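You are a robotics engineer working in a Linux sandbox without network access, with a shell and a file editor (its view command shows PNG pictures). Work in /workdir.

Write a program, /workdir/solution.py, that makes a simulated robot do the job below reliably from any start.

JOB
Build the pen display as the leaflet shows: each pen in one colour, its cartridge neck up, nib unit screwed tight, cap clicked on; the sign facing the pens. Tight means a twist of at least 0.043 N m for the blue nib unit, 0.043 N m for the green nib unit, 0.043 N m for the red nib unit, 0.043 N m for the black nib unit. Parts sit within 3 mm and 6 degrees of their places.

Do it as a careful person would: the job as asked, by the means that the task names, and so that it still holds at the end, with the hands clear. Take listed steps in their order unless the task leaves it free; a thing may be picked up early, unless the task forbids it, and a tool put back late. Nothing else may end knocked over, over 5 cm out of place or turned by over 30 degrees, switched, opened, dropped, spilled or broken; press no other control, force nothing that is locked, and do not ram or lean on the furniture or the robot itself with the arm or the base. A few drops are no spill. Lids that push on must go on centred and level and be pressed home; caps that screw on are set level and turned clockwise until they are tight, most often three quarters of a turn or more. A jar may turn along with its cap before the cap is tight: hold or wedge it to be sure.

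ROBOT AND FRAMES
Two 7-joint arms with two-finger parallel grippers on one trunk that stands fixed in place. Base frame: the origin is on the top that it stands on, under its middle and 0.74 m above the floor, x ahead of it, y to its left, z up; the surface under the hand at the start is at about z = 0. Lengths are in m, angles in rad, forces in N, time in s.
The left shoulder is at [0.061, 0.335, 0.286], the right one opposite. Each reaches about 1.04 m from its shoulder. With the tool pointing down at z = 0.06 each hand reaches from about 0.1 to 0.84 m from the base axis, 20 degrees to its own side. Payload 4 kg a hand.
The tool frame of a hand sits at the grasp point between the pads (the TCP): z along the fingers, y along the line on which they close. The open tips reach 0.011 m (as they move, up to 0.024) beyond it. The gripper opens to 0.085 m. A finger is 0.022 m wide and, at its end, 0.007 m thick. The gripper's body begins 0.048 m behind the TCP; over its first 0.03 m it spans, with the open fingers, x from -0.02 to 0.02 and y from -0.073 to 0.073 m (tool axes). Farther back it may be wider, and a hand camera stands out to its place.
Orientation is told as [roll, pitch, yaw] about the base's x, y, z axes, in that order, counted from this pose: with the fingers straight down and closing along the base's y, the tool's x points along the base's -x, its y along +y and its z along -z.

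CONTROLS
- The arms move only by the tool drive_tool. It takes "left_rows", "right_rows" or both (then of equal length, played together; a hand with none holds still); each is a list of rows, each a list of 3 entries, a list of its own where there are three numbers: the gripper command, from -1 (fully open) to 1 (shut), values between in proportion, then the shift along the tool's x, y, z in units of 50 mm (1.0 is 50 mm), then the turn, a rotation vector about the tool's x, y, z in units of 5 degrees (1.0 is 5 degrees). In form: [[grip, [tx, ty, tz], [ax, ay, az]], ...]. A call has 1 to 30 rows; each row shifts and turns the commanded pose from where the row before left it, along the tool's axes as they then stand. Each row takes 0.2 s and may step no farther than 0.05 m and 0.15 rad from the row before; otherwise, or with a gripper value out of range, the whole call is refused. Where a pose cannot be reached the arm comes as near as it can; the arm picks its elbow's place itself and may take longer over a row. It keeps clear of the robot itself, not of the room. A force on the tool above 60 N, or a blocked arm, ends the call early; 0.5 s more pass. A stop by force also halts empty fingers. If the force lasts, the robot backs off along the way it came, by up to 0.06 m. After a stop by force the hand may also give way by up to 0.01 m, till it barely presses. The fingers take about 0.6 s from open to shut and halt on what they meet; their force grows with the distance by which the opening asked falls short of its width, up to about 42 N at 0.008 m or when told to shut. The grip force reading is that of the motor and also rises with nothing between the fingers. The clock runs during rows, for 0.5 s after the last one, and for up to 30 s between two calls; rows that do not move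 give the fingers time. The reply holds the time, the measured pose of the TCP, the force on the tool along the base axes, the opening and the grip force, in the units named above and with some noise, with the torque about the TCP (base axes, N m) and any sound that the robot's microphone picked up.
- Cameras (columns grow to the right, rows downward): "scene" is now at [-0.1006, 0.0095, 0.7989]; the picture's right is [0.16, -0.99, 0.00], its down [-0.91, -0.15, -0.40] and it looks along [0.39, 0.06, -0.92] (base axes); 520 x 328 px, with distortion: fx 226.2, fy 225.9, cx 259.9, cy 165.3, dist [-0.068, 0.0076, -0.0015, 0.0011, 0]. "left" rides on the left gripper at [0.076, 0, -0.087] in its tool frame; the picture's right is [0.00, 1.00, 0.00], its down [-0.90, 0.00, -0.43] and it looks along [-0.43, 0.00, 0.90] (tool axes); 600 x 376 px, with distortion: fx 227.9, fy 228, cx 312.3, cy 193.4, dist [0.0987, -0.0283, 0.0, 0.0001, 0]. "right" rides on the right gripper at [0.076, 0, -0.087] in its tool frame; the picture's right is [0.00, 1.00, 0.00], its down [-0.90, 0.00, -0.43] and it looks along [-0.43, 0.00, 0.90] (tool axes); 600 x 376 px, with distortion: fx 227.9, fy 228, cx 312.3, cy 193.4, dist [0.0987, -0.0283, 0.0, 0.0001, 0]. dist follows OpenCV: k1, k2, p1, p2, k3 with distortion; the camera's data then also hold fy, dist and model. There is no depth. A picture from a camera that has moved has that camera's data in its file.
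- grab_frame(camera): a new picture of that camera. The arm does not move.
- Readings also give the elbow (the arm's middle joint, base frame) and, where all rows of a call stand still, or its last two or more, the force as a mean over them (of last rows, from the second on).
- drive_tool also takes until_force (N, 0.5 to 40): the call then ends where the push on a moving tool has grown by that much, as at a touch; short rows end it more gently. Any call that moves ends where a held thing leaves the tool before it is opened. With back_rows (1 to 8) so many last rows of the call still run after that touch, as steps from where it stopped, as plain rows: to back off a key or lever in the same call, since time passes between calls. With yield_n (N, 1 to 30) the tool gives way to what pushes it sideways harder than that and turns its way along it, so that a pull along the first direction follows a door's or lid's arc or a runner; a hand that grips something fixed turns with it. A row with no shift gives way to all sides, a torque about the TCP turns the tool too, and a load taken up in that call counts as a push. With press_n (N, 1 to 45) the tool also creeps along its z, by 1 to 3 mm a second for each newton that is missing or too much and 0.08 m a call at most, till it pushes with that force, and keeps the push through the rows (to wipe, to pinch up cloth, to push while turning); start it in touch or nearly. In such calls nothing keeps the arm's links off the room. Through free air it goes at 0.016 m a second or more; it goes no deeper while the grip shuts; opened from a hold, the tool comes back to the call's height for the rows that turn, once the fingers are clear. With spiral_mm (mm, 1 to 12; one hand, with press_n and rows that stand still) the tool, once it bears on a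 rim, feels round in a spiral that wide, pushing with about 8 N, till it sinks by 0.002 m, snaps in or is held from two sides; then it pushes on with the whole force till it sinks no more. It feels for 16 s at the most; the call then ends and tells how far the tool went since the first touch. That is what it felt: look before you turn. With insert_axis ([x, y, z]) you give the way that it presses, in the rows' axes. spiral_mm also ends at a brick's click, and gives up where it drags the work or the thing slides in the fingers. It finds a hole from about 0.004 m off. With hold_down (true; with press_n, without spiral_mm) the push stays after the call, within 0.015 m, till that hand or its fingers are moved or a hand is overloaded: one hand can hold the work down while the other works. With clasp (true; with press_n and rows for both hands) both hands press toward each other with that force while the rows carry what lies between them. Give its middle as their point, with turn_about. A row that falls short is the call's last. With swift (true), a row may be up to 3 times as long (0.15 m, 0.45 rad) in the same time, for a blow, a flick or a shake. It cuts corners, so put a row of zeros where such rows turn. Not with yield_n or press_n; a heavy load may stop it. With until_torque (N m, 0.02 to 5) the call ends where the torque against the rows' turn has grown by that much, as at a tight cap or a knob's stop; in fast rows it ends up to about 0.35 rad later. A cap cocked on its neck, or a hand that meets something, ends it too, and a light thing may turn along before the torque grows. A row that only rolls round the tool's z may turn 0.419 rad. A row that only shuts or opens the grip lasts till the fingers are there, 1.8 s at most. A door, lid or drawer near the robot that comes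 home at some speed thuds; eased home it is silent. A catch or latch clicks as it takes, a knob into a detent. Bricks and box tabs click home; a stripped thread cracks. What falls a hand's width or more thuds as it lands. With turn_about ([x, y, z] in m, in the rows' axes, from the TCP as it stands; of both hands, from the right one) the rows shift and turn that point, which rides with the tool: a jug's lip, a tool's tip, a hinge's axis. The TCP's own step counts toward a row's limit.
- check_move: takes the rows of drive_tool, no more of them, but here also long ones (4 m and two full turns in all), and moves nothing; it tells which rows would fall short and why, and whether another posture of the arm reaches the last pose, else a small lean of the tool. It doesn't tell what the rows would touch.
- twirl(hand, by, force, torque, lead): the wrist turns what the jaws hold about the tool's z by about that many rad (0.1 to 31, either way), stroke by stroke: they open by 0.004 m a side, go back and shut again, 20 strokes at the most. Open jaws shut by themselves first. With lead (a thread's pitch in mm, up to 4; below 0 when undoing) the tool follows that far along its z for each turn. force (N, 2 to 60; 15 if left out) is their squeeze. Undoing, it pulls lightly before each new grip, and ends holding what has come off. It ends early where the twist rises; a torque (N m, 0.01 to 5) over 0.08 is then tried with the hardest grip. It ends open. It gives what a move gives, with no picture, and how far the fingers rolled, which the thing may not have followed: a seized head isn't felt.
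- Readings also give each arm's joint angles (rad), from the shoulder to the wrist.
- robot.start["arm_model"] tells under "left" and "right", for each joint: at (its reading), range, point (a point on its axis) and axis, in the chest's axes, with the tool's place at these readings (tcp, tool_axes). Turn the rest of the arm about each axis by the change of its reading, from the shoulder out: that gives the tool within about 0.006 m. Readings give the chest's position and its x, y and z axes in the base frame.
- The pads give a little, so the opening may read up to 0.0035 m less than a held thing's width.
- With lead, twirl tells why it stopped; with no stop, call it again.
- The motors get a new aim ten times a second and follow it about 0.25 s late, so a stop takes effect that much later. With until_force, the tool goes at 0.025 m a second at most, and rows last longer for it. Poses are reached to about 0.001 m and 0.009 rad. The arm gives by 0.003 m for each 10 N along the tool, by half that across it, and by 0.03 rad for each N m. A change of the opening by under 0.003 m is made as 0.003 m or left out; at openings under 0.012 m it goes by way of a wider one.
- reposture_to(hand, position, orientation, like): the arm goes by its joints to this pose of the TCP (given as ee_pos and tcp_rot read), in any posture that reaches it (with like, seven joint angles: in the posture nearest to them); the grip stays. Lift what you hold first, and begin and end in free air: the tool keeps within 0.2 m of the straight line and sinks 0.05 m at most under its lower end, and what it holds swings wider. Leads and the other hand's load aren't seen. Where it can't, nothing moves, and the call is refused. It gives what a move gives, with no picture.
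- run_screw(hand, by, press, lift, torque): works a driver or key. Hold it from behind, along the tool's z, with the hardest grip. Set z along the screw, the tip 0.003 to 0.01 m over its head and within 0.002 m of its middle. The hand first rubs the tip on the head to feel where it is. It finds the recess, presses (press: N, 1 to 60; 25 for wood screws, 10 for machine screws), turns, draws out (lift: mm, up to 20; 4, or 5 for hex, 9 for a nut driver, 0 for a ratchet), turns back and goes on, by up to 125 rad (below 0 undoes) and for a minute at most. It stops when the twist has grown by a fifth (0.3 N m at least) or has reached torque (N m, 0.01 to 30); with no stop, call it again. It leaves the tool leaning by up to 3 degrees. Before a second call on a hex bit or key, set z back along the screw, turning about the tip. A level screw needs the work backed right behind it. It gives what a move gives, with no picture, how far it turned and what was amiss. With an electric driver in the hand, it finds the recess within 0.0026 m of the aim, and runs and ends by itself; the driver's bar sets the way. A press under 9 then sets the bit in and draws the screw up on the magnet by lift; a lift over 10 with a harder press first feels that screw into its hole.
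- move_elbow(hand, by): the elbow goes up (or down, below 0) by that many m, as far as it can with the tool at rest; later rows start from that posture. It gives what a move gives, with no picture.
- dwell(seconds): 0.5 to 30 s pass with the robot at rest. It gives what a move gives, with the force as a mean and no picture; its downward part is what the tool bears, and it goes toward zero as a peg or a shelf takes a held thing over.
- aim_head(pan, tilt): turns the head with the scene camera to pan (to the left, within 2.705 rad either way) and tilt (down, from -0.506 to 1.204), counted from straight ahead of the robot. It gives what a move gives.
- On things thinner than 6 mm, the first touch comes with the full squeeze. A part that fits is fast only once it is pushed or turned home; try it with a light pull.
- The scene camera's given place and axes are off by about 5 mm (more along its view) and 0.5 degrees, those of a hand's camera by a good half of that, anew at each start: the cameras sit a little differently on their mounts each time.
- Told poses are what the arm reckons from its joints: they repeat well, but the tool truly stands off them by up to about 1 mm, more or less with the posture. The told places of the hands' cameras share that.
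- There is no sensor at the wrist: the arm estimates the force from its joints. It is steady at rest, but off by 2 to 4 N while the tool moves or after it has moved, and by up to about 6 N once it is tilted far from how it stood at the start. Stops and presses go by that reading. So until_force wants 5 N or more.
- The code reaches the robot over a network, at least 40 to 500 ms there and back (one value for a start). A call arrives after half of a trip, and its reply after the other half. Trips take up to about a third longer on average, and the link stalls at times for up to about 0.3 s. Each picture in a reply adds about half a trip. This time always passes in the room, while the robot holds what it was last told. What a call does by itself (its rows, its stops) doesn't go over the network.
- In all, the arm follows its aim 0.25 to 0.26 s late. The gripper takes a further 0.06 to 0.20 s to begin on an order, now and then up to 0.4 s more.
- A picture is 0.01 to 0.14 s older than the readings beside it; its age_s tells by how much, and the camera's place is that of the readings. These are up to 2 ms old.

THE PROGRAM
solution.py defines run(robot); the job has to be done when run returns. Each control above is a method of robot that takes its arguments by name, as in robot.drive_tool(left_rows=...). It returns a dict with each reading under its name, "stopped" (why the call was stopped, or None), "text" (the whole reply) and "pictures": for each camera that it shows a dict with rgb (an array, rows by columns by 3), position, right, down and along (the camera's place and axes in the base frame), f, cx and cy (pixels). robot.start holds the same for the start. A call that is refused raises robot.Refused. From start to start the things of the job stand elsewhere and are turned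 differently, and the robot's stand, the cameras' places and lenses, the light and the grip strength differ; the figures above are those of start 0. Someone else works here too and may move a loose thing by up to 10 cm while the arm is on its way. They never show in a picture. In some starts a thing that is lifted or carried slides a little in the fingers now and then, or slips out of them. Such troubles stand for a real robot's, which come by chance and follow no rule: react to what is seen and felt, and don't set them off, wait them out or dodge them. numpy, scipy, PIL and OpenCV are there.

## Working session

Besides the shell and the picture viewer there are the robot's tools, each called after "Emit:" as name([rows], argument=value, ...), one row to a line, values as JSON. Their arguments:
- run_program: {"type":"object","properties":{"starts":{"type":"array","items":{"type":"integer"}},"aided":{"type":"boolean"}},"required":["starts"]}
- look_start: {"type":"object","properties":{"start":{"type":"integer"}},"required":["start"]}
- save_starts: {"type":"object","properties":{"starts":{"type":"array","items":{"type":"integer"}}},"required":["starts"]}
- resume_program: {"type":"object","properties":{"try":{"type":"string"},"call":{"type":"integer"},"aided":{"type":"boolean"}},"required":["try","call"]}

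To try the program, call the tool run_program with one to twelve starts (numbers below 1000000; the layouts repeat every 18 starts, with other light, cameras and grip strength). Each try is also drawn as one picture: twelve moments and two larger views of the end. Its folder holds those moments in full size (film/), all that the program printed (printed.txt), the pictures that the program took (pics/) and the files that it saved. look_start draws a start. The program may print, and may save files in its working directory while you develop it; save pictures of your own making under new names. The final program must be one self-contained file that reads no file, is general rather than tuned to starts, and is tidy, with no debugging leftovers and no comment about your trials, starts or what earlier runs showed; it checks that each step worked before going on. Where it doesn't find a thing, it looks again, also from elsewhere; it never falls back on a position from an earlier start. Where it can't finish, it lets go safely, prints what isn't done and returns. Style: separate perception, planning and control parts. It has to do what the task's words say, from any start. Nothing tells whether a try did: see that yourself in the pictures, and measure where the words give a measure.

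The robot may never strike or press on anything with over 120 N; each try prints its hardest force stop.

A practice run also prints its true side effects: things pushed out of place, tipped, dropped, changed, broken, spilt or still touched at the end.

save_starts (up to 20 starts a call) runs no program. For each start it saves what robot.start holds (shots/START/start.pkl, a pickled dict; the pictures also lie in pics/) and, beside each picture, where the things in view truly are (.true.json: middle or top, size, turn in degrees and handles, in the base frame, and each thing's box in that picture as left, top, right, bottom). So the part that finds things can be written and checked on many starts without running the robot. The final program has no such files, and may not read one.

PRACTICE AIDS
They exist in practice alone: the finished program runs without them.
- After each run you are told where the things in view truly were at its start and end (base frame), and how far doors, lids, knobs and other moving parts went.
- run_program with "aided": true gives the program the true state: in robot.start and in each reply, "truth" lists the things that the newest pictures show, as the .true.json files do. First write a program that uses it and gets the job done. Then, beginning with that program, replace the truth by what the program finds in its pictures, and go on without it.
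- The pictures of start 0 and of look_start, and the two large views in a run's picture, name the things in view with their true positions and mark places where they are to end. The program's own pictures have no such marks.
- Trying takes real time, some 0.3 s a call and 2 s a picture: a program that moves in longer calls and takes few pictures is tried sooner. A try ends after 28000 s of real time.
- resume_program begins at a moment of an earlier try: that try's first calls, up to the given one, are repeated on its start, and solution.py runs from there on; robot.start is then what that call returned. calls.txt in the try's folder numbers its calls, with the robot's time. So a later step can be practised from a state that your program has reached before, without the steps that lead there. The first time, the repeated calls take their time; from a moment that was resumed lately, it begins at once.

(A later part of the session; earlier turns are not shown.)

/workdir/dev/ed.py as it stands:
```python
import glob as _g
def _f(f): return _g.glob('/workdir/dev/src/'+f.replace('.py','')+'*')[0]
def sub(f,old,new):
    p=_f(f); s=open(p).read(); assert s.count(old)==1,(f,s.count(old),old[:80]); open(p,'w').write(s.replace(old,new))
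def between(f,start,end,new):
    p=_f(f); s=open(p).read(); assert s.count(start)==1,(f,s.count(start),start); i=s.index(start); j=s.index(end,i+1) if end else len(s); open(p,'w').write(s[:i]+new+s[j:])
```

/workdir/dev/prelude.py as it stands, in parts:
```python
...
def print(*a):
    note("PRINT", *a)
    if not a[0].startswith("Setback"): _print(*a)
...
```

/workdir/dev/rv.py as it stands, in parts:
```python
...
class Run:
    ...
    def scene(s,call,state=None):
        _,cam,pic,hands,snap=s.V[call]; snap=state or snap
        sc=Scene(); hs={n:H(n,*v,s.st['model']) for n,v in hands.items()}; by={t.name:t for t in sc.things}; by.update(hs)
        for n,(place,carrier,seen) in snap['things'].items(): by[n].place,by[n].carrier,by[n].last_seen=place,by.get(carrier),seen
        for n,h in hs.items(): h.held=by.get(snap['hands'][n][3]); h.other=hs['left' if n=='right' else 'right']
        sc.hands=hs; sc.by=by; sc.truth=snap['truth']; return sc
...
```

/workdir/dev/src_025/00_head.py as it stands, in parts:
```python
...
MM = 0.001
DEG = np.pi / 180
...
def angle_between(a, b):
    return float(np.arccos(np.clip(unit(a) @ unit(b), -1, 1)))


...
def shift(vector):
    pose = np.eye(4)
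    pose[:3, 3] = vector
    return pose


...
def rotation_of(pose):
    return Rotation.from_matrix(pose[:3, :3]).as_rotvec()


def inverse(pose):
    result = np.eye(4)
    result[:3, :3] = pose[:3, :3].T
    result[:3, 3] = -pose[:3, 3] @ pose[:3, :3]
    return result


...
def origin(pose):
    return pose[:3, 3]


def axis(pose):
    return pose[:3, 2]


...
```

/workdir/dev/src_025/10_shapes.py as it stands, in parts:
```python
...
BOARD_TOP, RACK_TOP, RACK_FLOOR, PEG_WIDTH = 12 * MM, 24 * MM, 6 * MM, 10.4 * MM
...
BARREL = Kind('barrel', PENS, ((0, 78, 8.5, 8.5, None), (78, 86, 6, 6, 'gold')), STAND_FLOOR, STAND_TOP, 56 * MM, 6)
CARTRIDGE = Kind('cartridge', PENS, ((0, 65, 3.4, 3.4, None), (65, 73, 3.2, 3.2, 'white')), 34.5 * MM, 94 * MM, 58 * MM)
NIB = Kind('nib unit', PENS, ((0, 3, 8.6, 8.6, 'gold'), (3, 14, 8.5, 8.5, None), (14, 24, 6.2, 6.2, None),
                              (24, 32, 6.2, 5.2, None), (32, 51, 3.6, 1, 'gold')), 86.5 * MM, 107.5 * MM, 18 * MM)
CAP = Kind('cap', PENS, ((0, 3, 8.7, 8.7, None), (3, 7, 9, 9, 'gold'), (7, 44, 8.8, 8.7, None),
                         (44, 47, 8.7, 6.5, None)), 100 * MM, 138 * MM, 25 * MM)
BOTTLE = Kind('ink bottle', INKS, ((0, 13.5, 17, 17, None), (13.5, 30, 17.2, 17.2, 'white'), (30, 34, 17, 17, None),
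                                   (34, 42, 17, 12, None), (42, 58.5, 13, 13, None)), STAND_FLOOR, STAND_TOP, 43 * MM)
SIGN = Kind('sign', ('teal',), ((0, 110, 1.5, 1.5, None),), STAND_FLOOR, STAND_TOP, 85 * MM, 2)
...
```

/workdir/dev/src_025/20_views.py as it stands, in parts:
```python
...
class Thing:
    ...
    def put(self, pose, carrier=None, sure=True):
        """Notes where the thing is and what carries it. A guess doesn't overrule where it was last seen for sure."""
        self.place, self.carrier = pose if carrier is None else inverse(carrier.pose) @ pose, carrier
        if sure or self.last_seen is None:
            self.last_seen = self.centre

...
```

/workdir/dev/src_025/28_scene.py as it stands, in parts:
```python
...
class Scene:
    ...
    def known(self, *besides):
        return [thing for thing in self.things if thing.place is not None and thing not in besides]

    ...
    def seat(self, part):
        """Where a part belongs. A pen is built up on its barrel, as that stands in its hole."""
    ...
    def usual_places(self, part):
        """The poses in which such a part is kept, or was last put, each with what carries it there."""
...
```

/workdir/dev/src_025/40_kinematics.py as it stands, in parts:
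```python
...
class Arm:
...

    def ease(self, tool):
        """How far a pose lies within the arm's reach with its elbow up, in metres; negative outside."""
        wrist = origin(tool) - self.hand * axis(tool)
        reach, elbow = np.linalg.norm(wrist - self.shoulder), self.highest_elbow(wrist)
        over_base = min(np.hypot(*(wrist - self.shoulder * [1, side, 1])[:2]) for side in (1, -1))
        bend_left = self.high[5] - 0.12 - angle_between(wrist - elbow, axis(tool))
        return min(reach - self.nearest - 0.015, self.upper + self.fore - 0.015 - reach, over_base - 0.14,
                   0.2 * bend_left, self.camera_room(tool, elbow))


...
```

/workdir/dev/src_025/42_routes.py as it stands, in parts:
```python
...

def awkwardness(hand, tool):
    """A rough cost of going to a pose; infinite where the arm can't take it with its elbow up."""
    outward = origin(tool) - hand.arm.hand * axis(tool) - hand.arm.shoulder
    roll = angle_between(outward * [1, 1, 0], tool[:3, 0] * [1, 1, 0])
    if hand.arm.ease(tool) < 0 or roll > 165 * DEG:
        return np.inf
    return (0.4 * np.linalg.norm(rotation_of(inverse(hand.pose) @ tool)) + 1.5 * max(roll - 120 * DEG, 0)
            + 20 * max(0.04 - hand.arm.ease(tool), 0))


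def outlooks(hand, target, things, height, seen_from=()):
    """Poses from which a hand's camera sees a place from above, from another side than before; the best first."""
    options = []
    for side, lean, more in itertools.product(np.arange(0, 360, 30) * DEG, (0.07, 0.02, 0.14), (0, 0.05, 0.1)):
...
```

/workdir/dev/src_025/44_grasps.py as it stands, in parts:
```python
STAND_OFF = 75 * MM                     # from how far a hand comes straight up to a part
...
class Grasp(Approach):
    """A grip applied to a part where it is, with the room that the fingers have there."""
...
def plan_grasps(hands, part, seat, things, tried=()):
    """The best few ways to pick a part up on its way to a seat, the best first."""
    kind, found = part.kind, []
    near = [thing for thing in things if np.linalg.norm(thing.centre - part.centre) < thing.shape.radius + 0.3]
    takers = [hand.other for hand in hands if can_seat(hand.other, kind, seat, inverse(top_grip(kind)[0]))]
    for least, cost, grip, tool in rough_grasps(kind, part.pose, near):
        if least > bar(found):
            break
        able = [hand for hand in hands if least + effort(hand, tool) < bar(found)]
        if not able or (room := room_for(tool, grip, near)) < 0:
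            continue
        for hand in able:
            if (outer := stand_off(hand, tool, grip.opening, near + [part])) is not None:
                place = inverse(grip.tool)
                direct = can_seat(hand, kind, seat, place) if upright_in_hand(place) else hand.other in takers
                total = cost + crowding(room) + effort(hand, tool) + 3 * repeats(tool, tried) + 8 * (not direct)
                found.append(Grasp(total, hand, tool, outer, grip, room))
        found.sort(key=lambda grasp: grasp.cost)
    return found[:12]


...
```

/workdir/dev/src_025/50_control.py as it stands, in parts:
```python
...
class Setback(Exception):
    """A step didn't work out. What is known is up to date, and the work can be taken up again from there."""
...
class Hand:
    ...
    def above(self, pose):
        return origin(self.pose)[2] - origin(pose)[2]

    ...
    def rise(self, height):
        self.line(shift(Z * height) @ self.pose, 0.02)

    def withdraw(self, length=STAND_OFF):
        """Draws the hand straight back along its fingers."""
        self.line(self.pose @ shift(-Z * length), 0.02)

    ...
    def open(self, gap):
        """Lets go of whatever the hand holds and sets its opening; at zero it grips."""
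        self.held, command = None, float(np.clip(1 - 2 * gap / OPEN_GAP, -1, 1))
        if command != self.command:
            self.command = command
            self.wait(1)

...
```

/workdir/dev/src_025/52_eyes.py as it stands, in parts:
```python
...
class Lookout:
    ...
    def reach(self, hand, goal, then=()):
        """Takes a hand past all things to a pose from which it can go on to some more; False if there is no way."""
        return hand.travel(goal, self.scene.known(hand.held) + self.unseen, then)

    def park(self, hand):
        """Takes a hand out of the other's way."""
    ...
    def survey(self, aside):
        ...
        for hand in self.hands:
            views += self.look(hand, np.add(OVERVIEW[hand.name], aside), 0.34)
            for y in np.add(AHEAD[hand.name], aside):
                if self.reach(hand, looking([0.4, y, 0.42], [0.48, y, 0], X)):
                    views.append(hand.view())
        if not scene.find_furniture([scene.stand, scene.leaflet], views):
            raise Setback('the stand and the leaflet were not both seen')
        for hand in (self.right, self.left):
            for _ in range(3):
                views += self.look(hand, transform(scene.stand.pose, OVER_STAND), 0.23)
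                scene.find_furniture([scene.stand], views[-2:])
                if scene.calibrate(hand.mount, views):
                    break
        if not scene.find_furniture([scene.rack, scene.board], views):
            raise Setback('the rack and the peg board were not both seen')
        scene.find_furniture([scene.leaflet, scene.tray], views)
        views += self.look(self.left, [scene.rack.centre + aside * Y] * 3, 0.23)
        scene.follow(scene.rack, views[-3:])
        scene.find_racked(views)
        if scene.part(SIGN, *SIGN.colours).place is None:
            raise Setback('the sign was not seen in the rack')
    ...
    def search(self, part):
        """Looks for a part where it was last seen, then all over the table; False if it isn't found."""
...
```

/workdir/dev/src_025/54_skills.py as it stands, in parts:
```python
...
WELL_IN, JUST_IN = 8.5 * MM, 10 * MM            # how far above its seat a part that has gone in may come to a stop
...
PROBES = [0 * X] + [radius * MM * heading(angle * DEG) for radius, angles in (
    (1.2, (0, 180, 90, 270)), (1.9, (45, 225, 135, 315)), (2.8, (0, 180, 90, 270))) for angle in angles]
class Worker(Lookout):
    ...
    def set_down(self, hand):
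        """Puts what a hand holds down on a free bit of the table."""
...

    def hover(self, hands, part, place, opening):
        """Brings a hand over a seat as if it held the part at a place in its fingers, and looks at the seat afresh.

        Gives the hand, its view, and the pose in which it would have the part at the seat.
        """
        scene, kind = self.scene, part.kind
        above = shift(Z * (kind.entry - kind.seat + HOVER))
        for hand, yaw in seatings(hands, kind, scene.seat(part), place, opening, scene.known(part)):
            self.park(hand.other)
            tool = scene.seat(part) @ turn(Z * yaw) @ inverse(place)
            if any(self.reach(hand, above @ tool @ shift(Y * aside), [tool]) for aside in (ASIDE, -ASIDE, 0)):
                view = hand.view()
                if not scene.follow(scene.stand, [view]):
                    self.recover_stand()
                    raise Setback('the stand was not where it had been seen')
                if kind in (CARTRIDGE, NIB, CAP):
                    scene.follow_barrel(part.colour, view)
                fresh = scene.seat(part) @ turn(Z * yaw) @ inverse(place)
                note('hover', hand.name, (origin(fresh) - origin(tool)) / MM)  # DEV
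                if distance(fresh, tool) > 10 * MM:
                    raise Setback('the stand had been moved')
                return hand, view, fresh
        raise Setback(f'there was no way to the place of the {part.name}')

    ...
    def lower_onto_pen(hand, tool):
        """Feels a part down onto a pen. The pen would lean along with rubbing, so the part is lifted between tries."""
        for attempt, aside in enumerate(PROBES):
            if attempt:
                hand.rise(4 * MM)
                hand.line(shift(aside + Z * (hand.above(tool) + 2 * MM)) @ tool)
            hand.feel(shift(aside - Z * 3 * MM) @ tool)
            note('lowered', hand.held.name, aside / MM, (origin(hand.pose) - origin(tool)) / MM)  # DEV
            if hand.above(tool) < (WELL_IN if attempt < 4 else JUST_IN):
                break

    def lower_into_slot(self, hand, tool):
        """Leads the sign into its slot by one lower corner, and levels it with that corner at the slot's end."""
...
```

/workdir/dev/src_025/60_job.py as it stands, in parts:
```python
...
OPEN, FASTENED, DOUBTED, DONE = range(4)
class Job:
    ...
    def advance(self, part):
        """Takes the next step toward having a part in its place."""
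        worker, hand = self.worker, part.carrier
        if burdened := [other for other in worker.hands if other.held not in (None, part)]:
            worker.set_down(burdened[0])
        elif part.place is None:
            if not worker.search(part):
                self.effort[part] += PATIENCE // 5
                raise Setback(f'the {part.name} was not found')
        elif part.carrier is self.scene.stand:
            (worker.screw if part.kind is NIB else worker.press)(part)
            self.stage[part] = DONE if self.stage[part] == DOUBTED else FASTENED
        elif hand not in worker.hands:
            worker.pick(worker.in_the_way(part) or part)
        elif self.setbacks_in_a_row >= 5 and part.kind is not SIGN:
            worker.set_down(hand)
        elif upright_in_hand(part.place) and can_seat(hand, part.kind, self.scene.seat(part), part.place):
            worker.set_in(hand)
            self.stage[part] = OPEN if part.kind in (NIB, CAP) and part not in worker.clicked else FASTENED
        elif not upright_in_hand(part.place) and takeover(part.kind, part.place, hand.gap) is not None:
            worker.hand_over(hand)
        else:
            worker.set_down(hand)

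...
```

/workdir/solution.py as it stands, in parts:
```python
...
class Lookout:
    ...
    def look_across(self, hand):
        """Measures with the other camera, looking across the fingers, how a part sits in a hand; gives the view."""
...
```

```bash
cd /workdir; export OMP_NUM_THREADS=1 OPENBLAS_NUM_THREADS=1; cat > dev/t.py <<'E'
exec(open('/workdir/dev/ed.py').read())
sub('42_routes','''def awkwardness(hand, tool):
    """A rough cost of going to a pose; infinite where the arm can't take it with its elbow up."""
    outward = origin(tool) - hand.arm.hand * axis(tool) - hand.arm.shoulder
    roll = angle_between(outward * [1, 1, 0], tool[:3, 0] * [1, 1, 0])
    if hand.arm.ease(tool) < 0 or roll > 165 * DEG:
        return np.inf
    return (0.4 * np.linalg.norm(rotation_of(inverse(hand.pose) @ tool)) + 1.5 * max(roll - 120 * DEG, 0)
            + 20 * max(0.04 - hand.arm.ease(tool), 0))
''','''def awkwardness(hand, tool):
    """A rough cost of going to a pose; infinite where the arm can't take it with its elbow up."""
    roll, ease = hand.arm.roll(tool), hand.arm.ease(tool)
    if ease < 0 or roll > 165 * DEG:
        return np.inf
    return (0.4 * np.linalg.norm(rotation_of(inverse(hand.pose) @ tool)) + 1.5 * max(roll - 120 * DEG, 0)
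            + 20 * max(0.04 - ease, 0))


def constraint(hand, tool):
    """The cost of having little leeway at a pose: with the wrist rolled far round, or at the edge of the reach."""
    return hand.arm.roll(tool) / (60 * DEG) + 100 * max(0.04 - hand.arm.ease(tool), 0)
''')
sub('40_kinematics','''    def ease(self, tool):''','''    def roll(self, tool):
        """The angle, seen from above, by which the hand's camera is turned from pointing away from the shoulder."""
        outward = origin(tool) - self.hand * axis(tool) - self.shoulder
        return angle_between(outward * [1, 1, 0], tool[:3, 0] * [1, 1, 0])

    def ease(self, tool):''')
sub('44_grasps','''                found.append(Grasp(total, hand, tool, outer, grip, room))
''','''                total += constraint(hand, seat @ grip.tool) if kind is SIGN else 0
                found.append(Grasp(total, hand, tool, outer, grip, room))
''')
sub('54_skills','''        """Feels a part down onto a pen. The pen would lean along with rubbing, so the part is lifted between tries."""
        for attempt, aside in enumerate(PROBES):
''','''        """Feels a part down onto a pen. The pen would lean along with rubbing, so the part is lifted between tries.

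        A cartridge is only tried on its barrel's rim: farther out it could go down beside the barrel.
        """
        kind = hand.held.kind
        enough = kind.entry - kind.seat - 4 * MM if kind is CARTRIDGE else 0
        for attempt, aside in enumerate(PROBES[:5] if kind is CARTRIDGE else PROBES):
''')
sub('54_skills','''            if hand.above(tool) < (WELL_IN if attempt < 4 else JUST_IN):''','''            if hand.above(tool) < max(enough, WELL_IN if attempt < 4 else JUST_IN):''')
sub('54_skills','''    def hover(self, hands, part, place, opening):''','''    def put_away(self, hand):
        """Frees a hand. The sign goes back into the rack: on the table it would fall flat and be lost."""
        part, rack = hand.held, self.scene.rack
        if part.kind is not SIGN:
            return self.set_down(hand)
        self.park(hand.other)
        tools = [slot @ inverse(part.place) for slot, carrier in self.scene.usual_places(part) if carrier is rack]
        tool = min(tools, key=lambda tool: constraint(hand, tool))
        if not self.reach(hand, shift(Z * STAND_OFF) @ tool, [tool]):
            raise Setback(f'there was no way back to the rack for the {part.name}')
        self.lower_into_slot(hand, shift(Z * (RACK_TOP - RACK_FLOOR - SIGN.entry + SIGN.seat)) @ tool)
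        if hand.above(tool) > JUST_IN / 2:
            hand.rise(STAND_OFF)
            raise Setback(f'the {part.name} did not go back into the rack')
        part.put(tool @ part.place, rack)
        hand.open(hand.gap + 12 * MM)
        hand.withdraw()

    def hover(self, hands, part, place, opening):''')
sub('60_job','''            worker.set_down(burdened[0])''','''            worker.put_away(burdened[0])''')
sub('60_job','''        elif self.setbacks_in_a_row >= 5 and part.kind is not SIGN:
            worker.set_down(hand)''','''        elif self.setbacks_in_a_row % 6 == 5:
            worker.put_away(hand)''')
sub('60_job','''            self.stage[part] = OPEN if part.kind in (NIB, CAP) and part not in worker.clicked else FASTENED''','''            self.stage[part] = FASTENED if part.kind in (BARREL, BOTTLE, SIGN) or part in worker.clicked else OPEN''')
sub('60_job','''        else:
            worker.set_down(hand)

    def urgency''','''        else:
            worker.put_away(hand)

    def urgency''')
sub('60_job','''            for _ in range(3):
                try:
                    if hand.held:
                        self.worker.set_down(hand)
''','''            for free in (self.worker.put_away, self.worker.put_away, self.worker.set_down, self.worker.set_down):
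                try:
                    if hand.held:
                        free(hand)
''')
E
python dev/t.py; grep -h "pressed .* cartridge" runs/*/log.txt; grep -n "snap" runs/025_*/log.txt | grep -v "press " | cut -c1-150 | head -5
cat > dev/t.py <<'E'
exec(open('/workdir/dev/rv.py').read().split("if __name__")[0])
import re
runs=sorted(glob.glob('/workdir/runs/02[45]_*'),key=lambda d:(int(d.split('start')[1])%18,d))
for d in runs:
    name=os.path.basename(d); log=open(d+'/log.txt').read()
    m=re.search(r'^\s*(\d+) +[\d.]+ == teal sign 1',log,re.M)
    if not m: continue
    r=Run(name); c=max(k for k in r.V if k<=int(m[1])); S=r.scene(c,r.st['states'][int(m[1])]); sign=S.by['teal sign']; seat=S.seat(sign)
    G=plan_grasps(list(S.hands.values()),sign,seat,S.known(sign))
    print(f"L{int(d.split('start')[1])%18:2d}", ' | '.join(f"{g.hand.name[0]} {g.cost:.1f} tilt {angle_between(axis(g.tool),-Z)/DEG:.0f} pick {g.hand.arm.ease(g.tool)*1000:.0f}/{g.hand.arm.roll(g.tool)/DEG:.0f} seat {g.hand.arm.ease(seat@g.grip.tool)*1000:.0f}/{g.hand.arm.roll(seat@g.grip.tool)/DEG:.0f}" for g in G[:3:2]))
E
python dev/t.py
```

```text
 480  640.2 pressed red cartridge -0.15
 478  809.8 pressed red cartridge -0.37
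runs/025_start109/log.txt:473:1037 1851.0   ! left drive_tool  ['heard: snap']
runs/025_start109/log.txt:515:1119 1969.9   ! left drive_tool  ['heard: snap']
runs/025_start109/log.txt:557:1203 2082.0   ! left drive_tool  ['heard: snap']
runs/025_start109/log.txt:598:1285 2197.6   ! left drive_tool  ['heard: snap']
runs/025_start110/log.txt:436: 940 1656.3   ! right drive_tool  ['heard: snap']
L 0 l 1.8 tilt 0 pick 117/108 seat 215/85 | l 2.7 tilt 12 pick 101/96 seat 202/77
L 1 l 3.3 tilt 12 pick 22/73 seat 43/44 | l 4.3 tilt 12 pick 24/73 seat 45/44
L 1 l 3.3 tilt 12 pick 24/73 seat 43/44 | l 4.3 tilt 12 pick 26/73 seat 45/44
L 2 l 2.2 tilt 0 pick 115/126 seat 143/96 | l 2.9 tilt 12 pick 79/116 seat 97/87
L 3 l 1.9 tilt 0 pick 181/52 seat 158/64 | l 2.8 tilt 12 pick 191/45 seat 150/57
L 4 l 2.0 tilt 1 pick 188/127 seat 118/86 | r 2.5 tilt 1 pick 178/38 seat 38/17
L 4 l 2.0 tilt 1 pick 191/127 seat 121/86 | l 2.4 tilt 1 pick 191/53 seat 121/94
L 5 l 1.8 tilt 0 pick 132/115 seat 187/104 | l 2.7 tilt 12 pick 107/104 seat 174/95
L 6 l 1.5 tilt 0 pick 151/58 seat 175/39 | l 2.5 tilt 0 pick 151/58 seat 175/39
L 7 l 1.0 tilt 0 pick 152/122 seat 153/32 | l 2.0 tilt 0 pick 152/122 seat 153/32
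L 8 l 1.7 tilt 1 pick 119/108 seat 176/102 | l 2.6 tilt 12 pick 102/96 seat 165/92
L 9 l 2.1 tilt 0 pick 73/99 seat 97/96 | l 2.9 tilt 12 pick 68/85 seat 94/84
L10 l 1.8 tilt 1 pick 128/65 seat 175/56 | l 2.7 tilt 12 pick 158/56 seat 137/50
L11 l 1.4 tilt 0 pick 153/122 seat 156/53 | l 2.4 tilt 0 pick 153/122 seat 156/53
L12 l 1.1 tilt 0 pick 109/91 seat 168/40 | l 2.1 tilt 0 pick 109/91 seat 168/40
L13 l 2.1 tilt 0 pick 143/48 seat 125/74 | l 2.9 tilt 12 pick 188/41 seat 176/66
L14 l 1.4 tilt 0 pick 151/58 seat 142/33 | l 2.4 tilt 0 pick 151/58 seat 142/33
L15 l 1.8 tilt 0 pick 71/70 seat 158/71 | l 2.7 tilt 12 pick 96/58 seat 183/62
L16 l 1.6 tilt 0 pick 152/58 seat 116/49 | l 2.6 tilt 0 pick 152/122 seat 116/131
L16 l 1.7 tilt 0 pick 152/59 seat 118/49 | l 2.6 tilt 0 pick 152/121 seat 118/131
L17 l 1.2 tilt 0 pick 152/59 seat 185/23 | l 2.2 tilt 0 pick 152/59 seat 185/23
L17 l 1.2 tilt 0 pick 153/59 seat 186/23 | l 2.2 tilt 0 pick 153/59 seat 186/23
```

```bash
cd /workdir; export OMP_NUM_THREADS=1 OPENBLAS_NUM_THREADS=1; cat > dev/t.py <<'E'
exec(open('/workdir/dev/ed.py').read())
sub('54_skills','''            return self.set_down(hand)
        self.park(hand.other)
''','''            return self.set_down(hand)
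        self.look_across(hand)
        self.park(hand.other)
''')
E
python dev/t.py; cat dev/build.py; python dev/build.py dev --stop "(job.scene.part(SIGN,'teal').carrier in job.worker.hands and not DEVS.get('forced') and (DEVS.update(forced=1) or setattr(job,'setbacks_in_a_row',5)))"; grep -n "^STOP\|^RESUME" solution.py; python -c "import ast;ast.parse(open('solution.py').read())"; rm -rf dev/src_026; cp -r dev/src dev/src_026
```

```text
"""build.py final | dev [run call] [--stop expr]"""
import glob,sys
src=''.join(open(f).read() for f in sorted(glob.glob('/workdir/dev/src/*.py')))
a=sys.argv[1:]
if a[0]=='final':
    out=''.join(l for l in src.splitlines(True) if not l.rstrip().endswith('# DEV'))
else:
    stop='None'
    if '--stop' in a: i=a.index('--stop'); stop='lambda job: '+a[i+1]; a=a[:i]
    res=(glob.glob(f'/workdir/runs/{a[1]}*')[0]+'/state.pkl',int(a[2])) if len(a)>1 else None
    out=src+f'\nRESUME={res!r}\nSTOP={stop}\n'+open('/workdir/dev/prelude.py').read()
compile(out,'solution.py','exec'); open('/workdir/solution.py','w').write(out); print(len(out.splitlines()),'lines')
2771 lines
2700:RESUME=None
2701:STOP=lambda job: (job.scene.part(SIGN,'teal').carrier in job.worker.hands and not DEVS.get('forced') and (DEVS.update(forced=1) or setattr(job,'setbacks_in_a_row',5)))
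```

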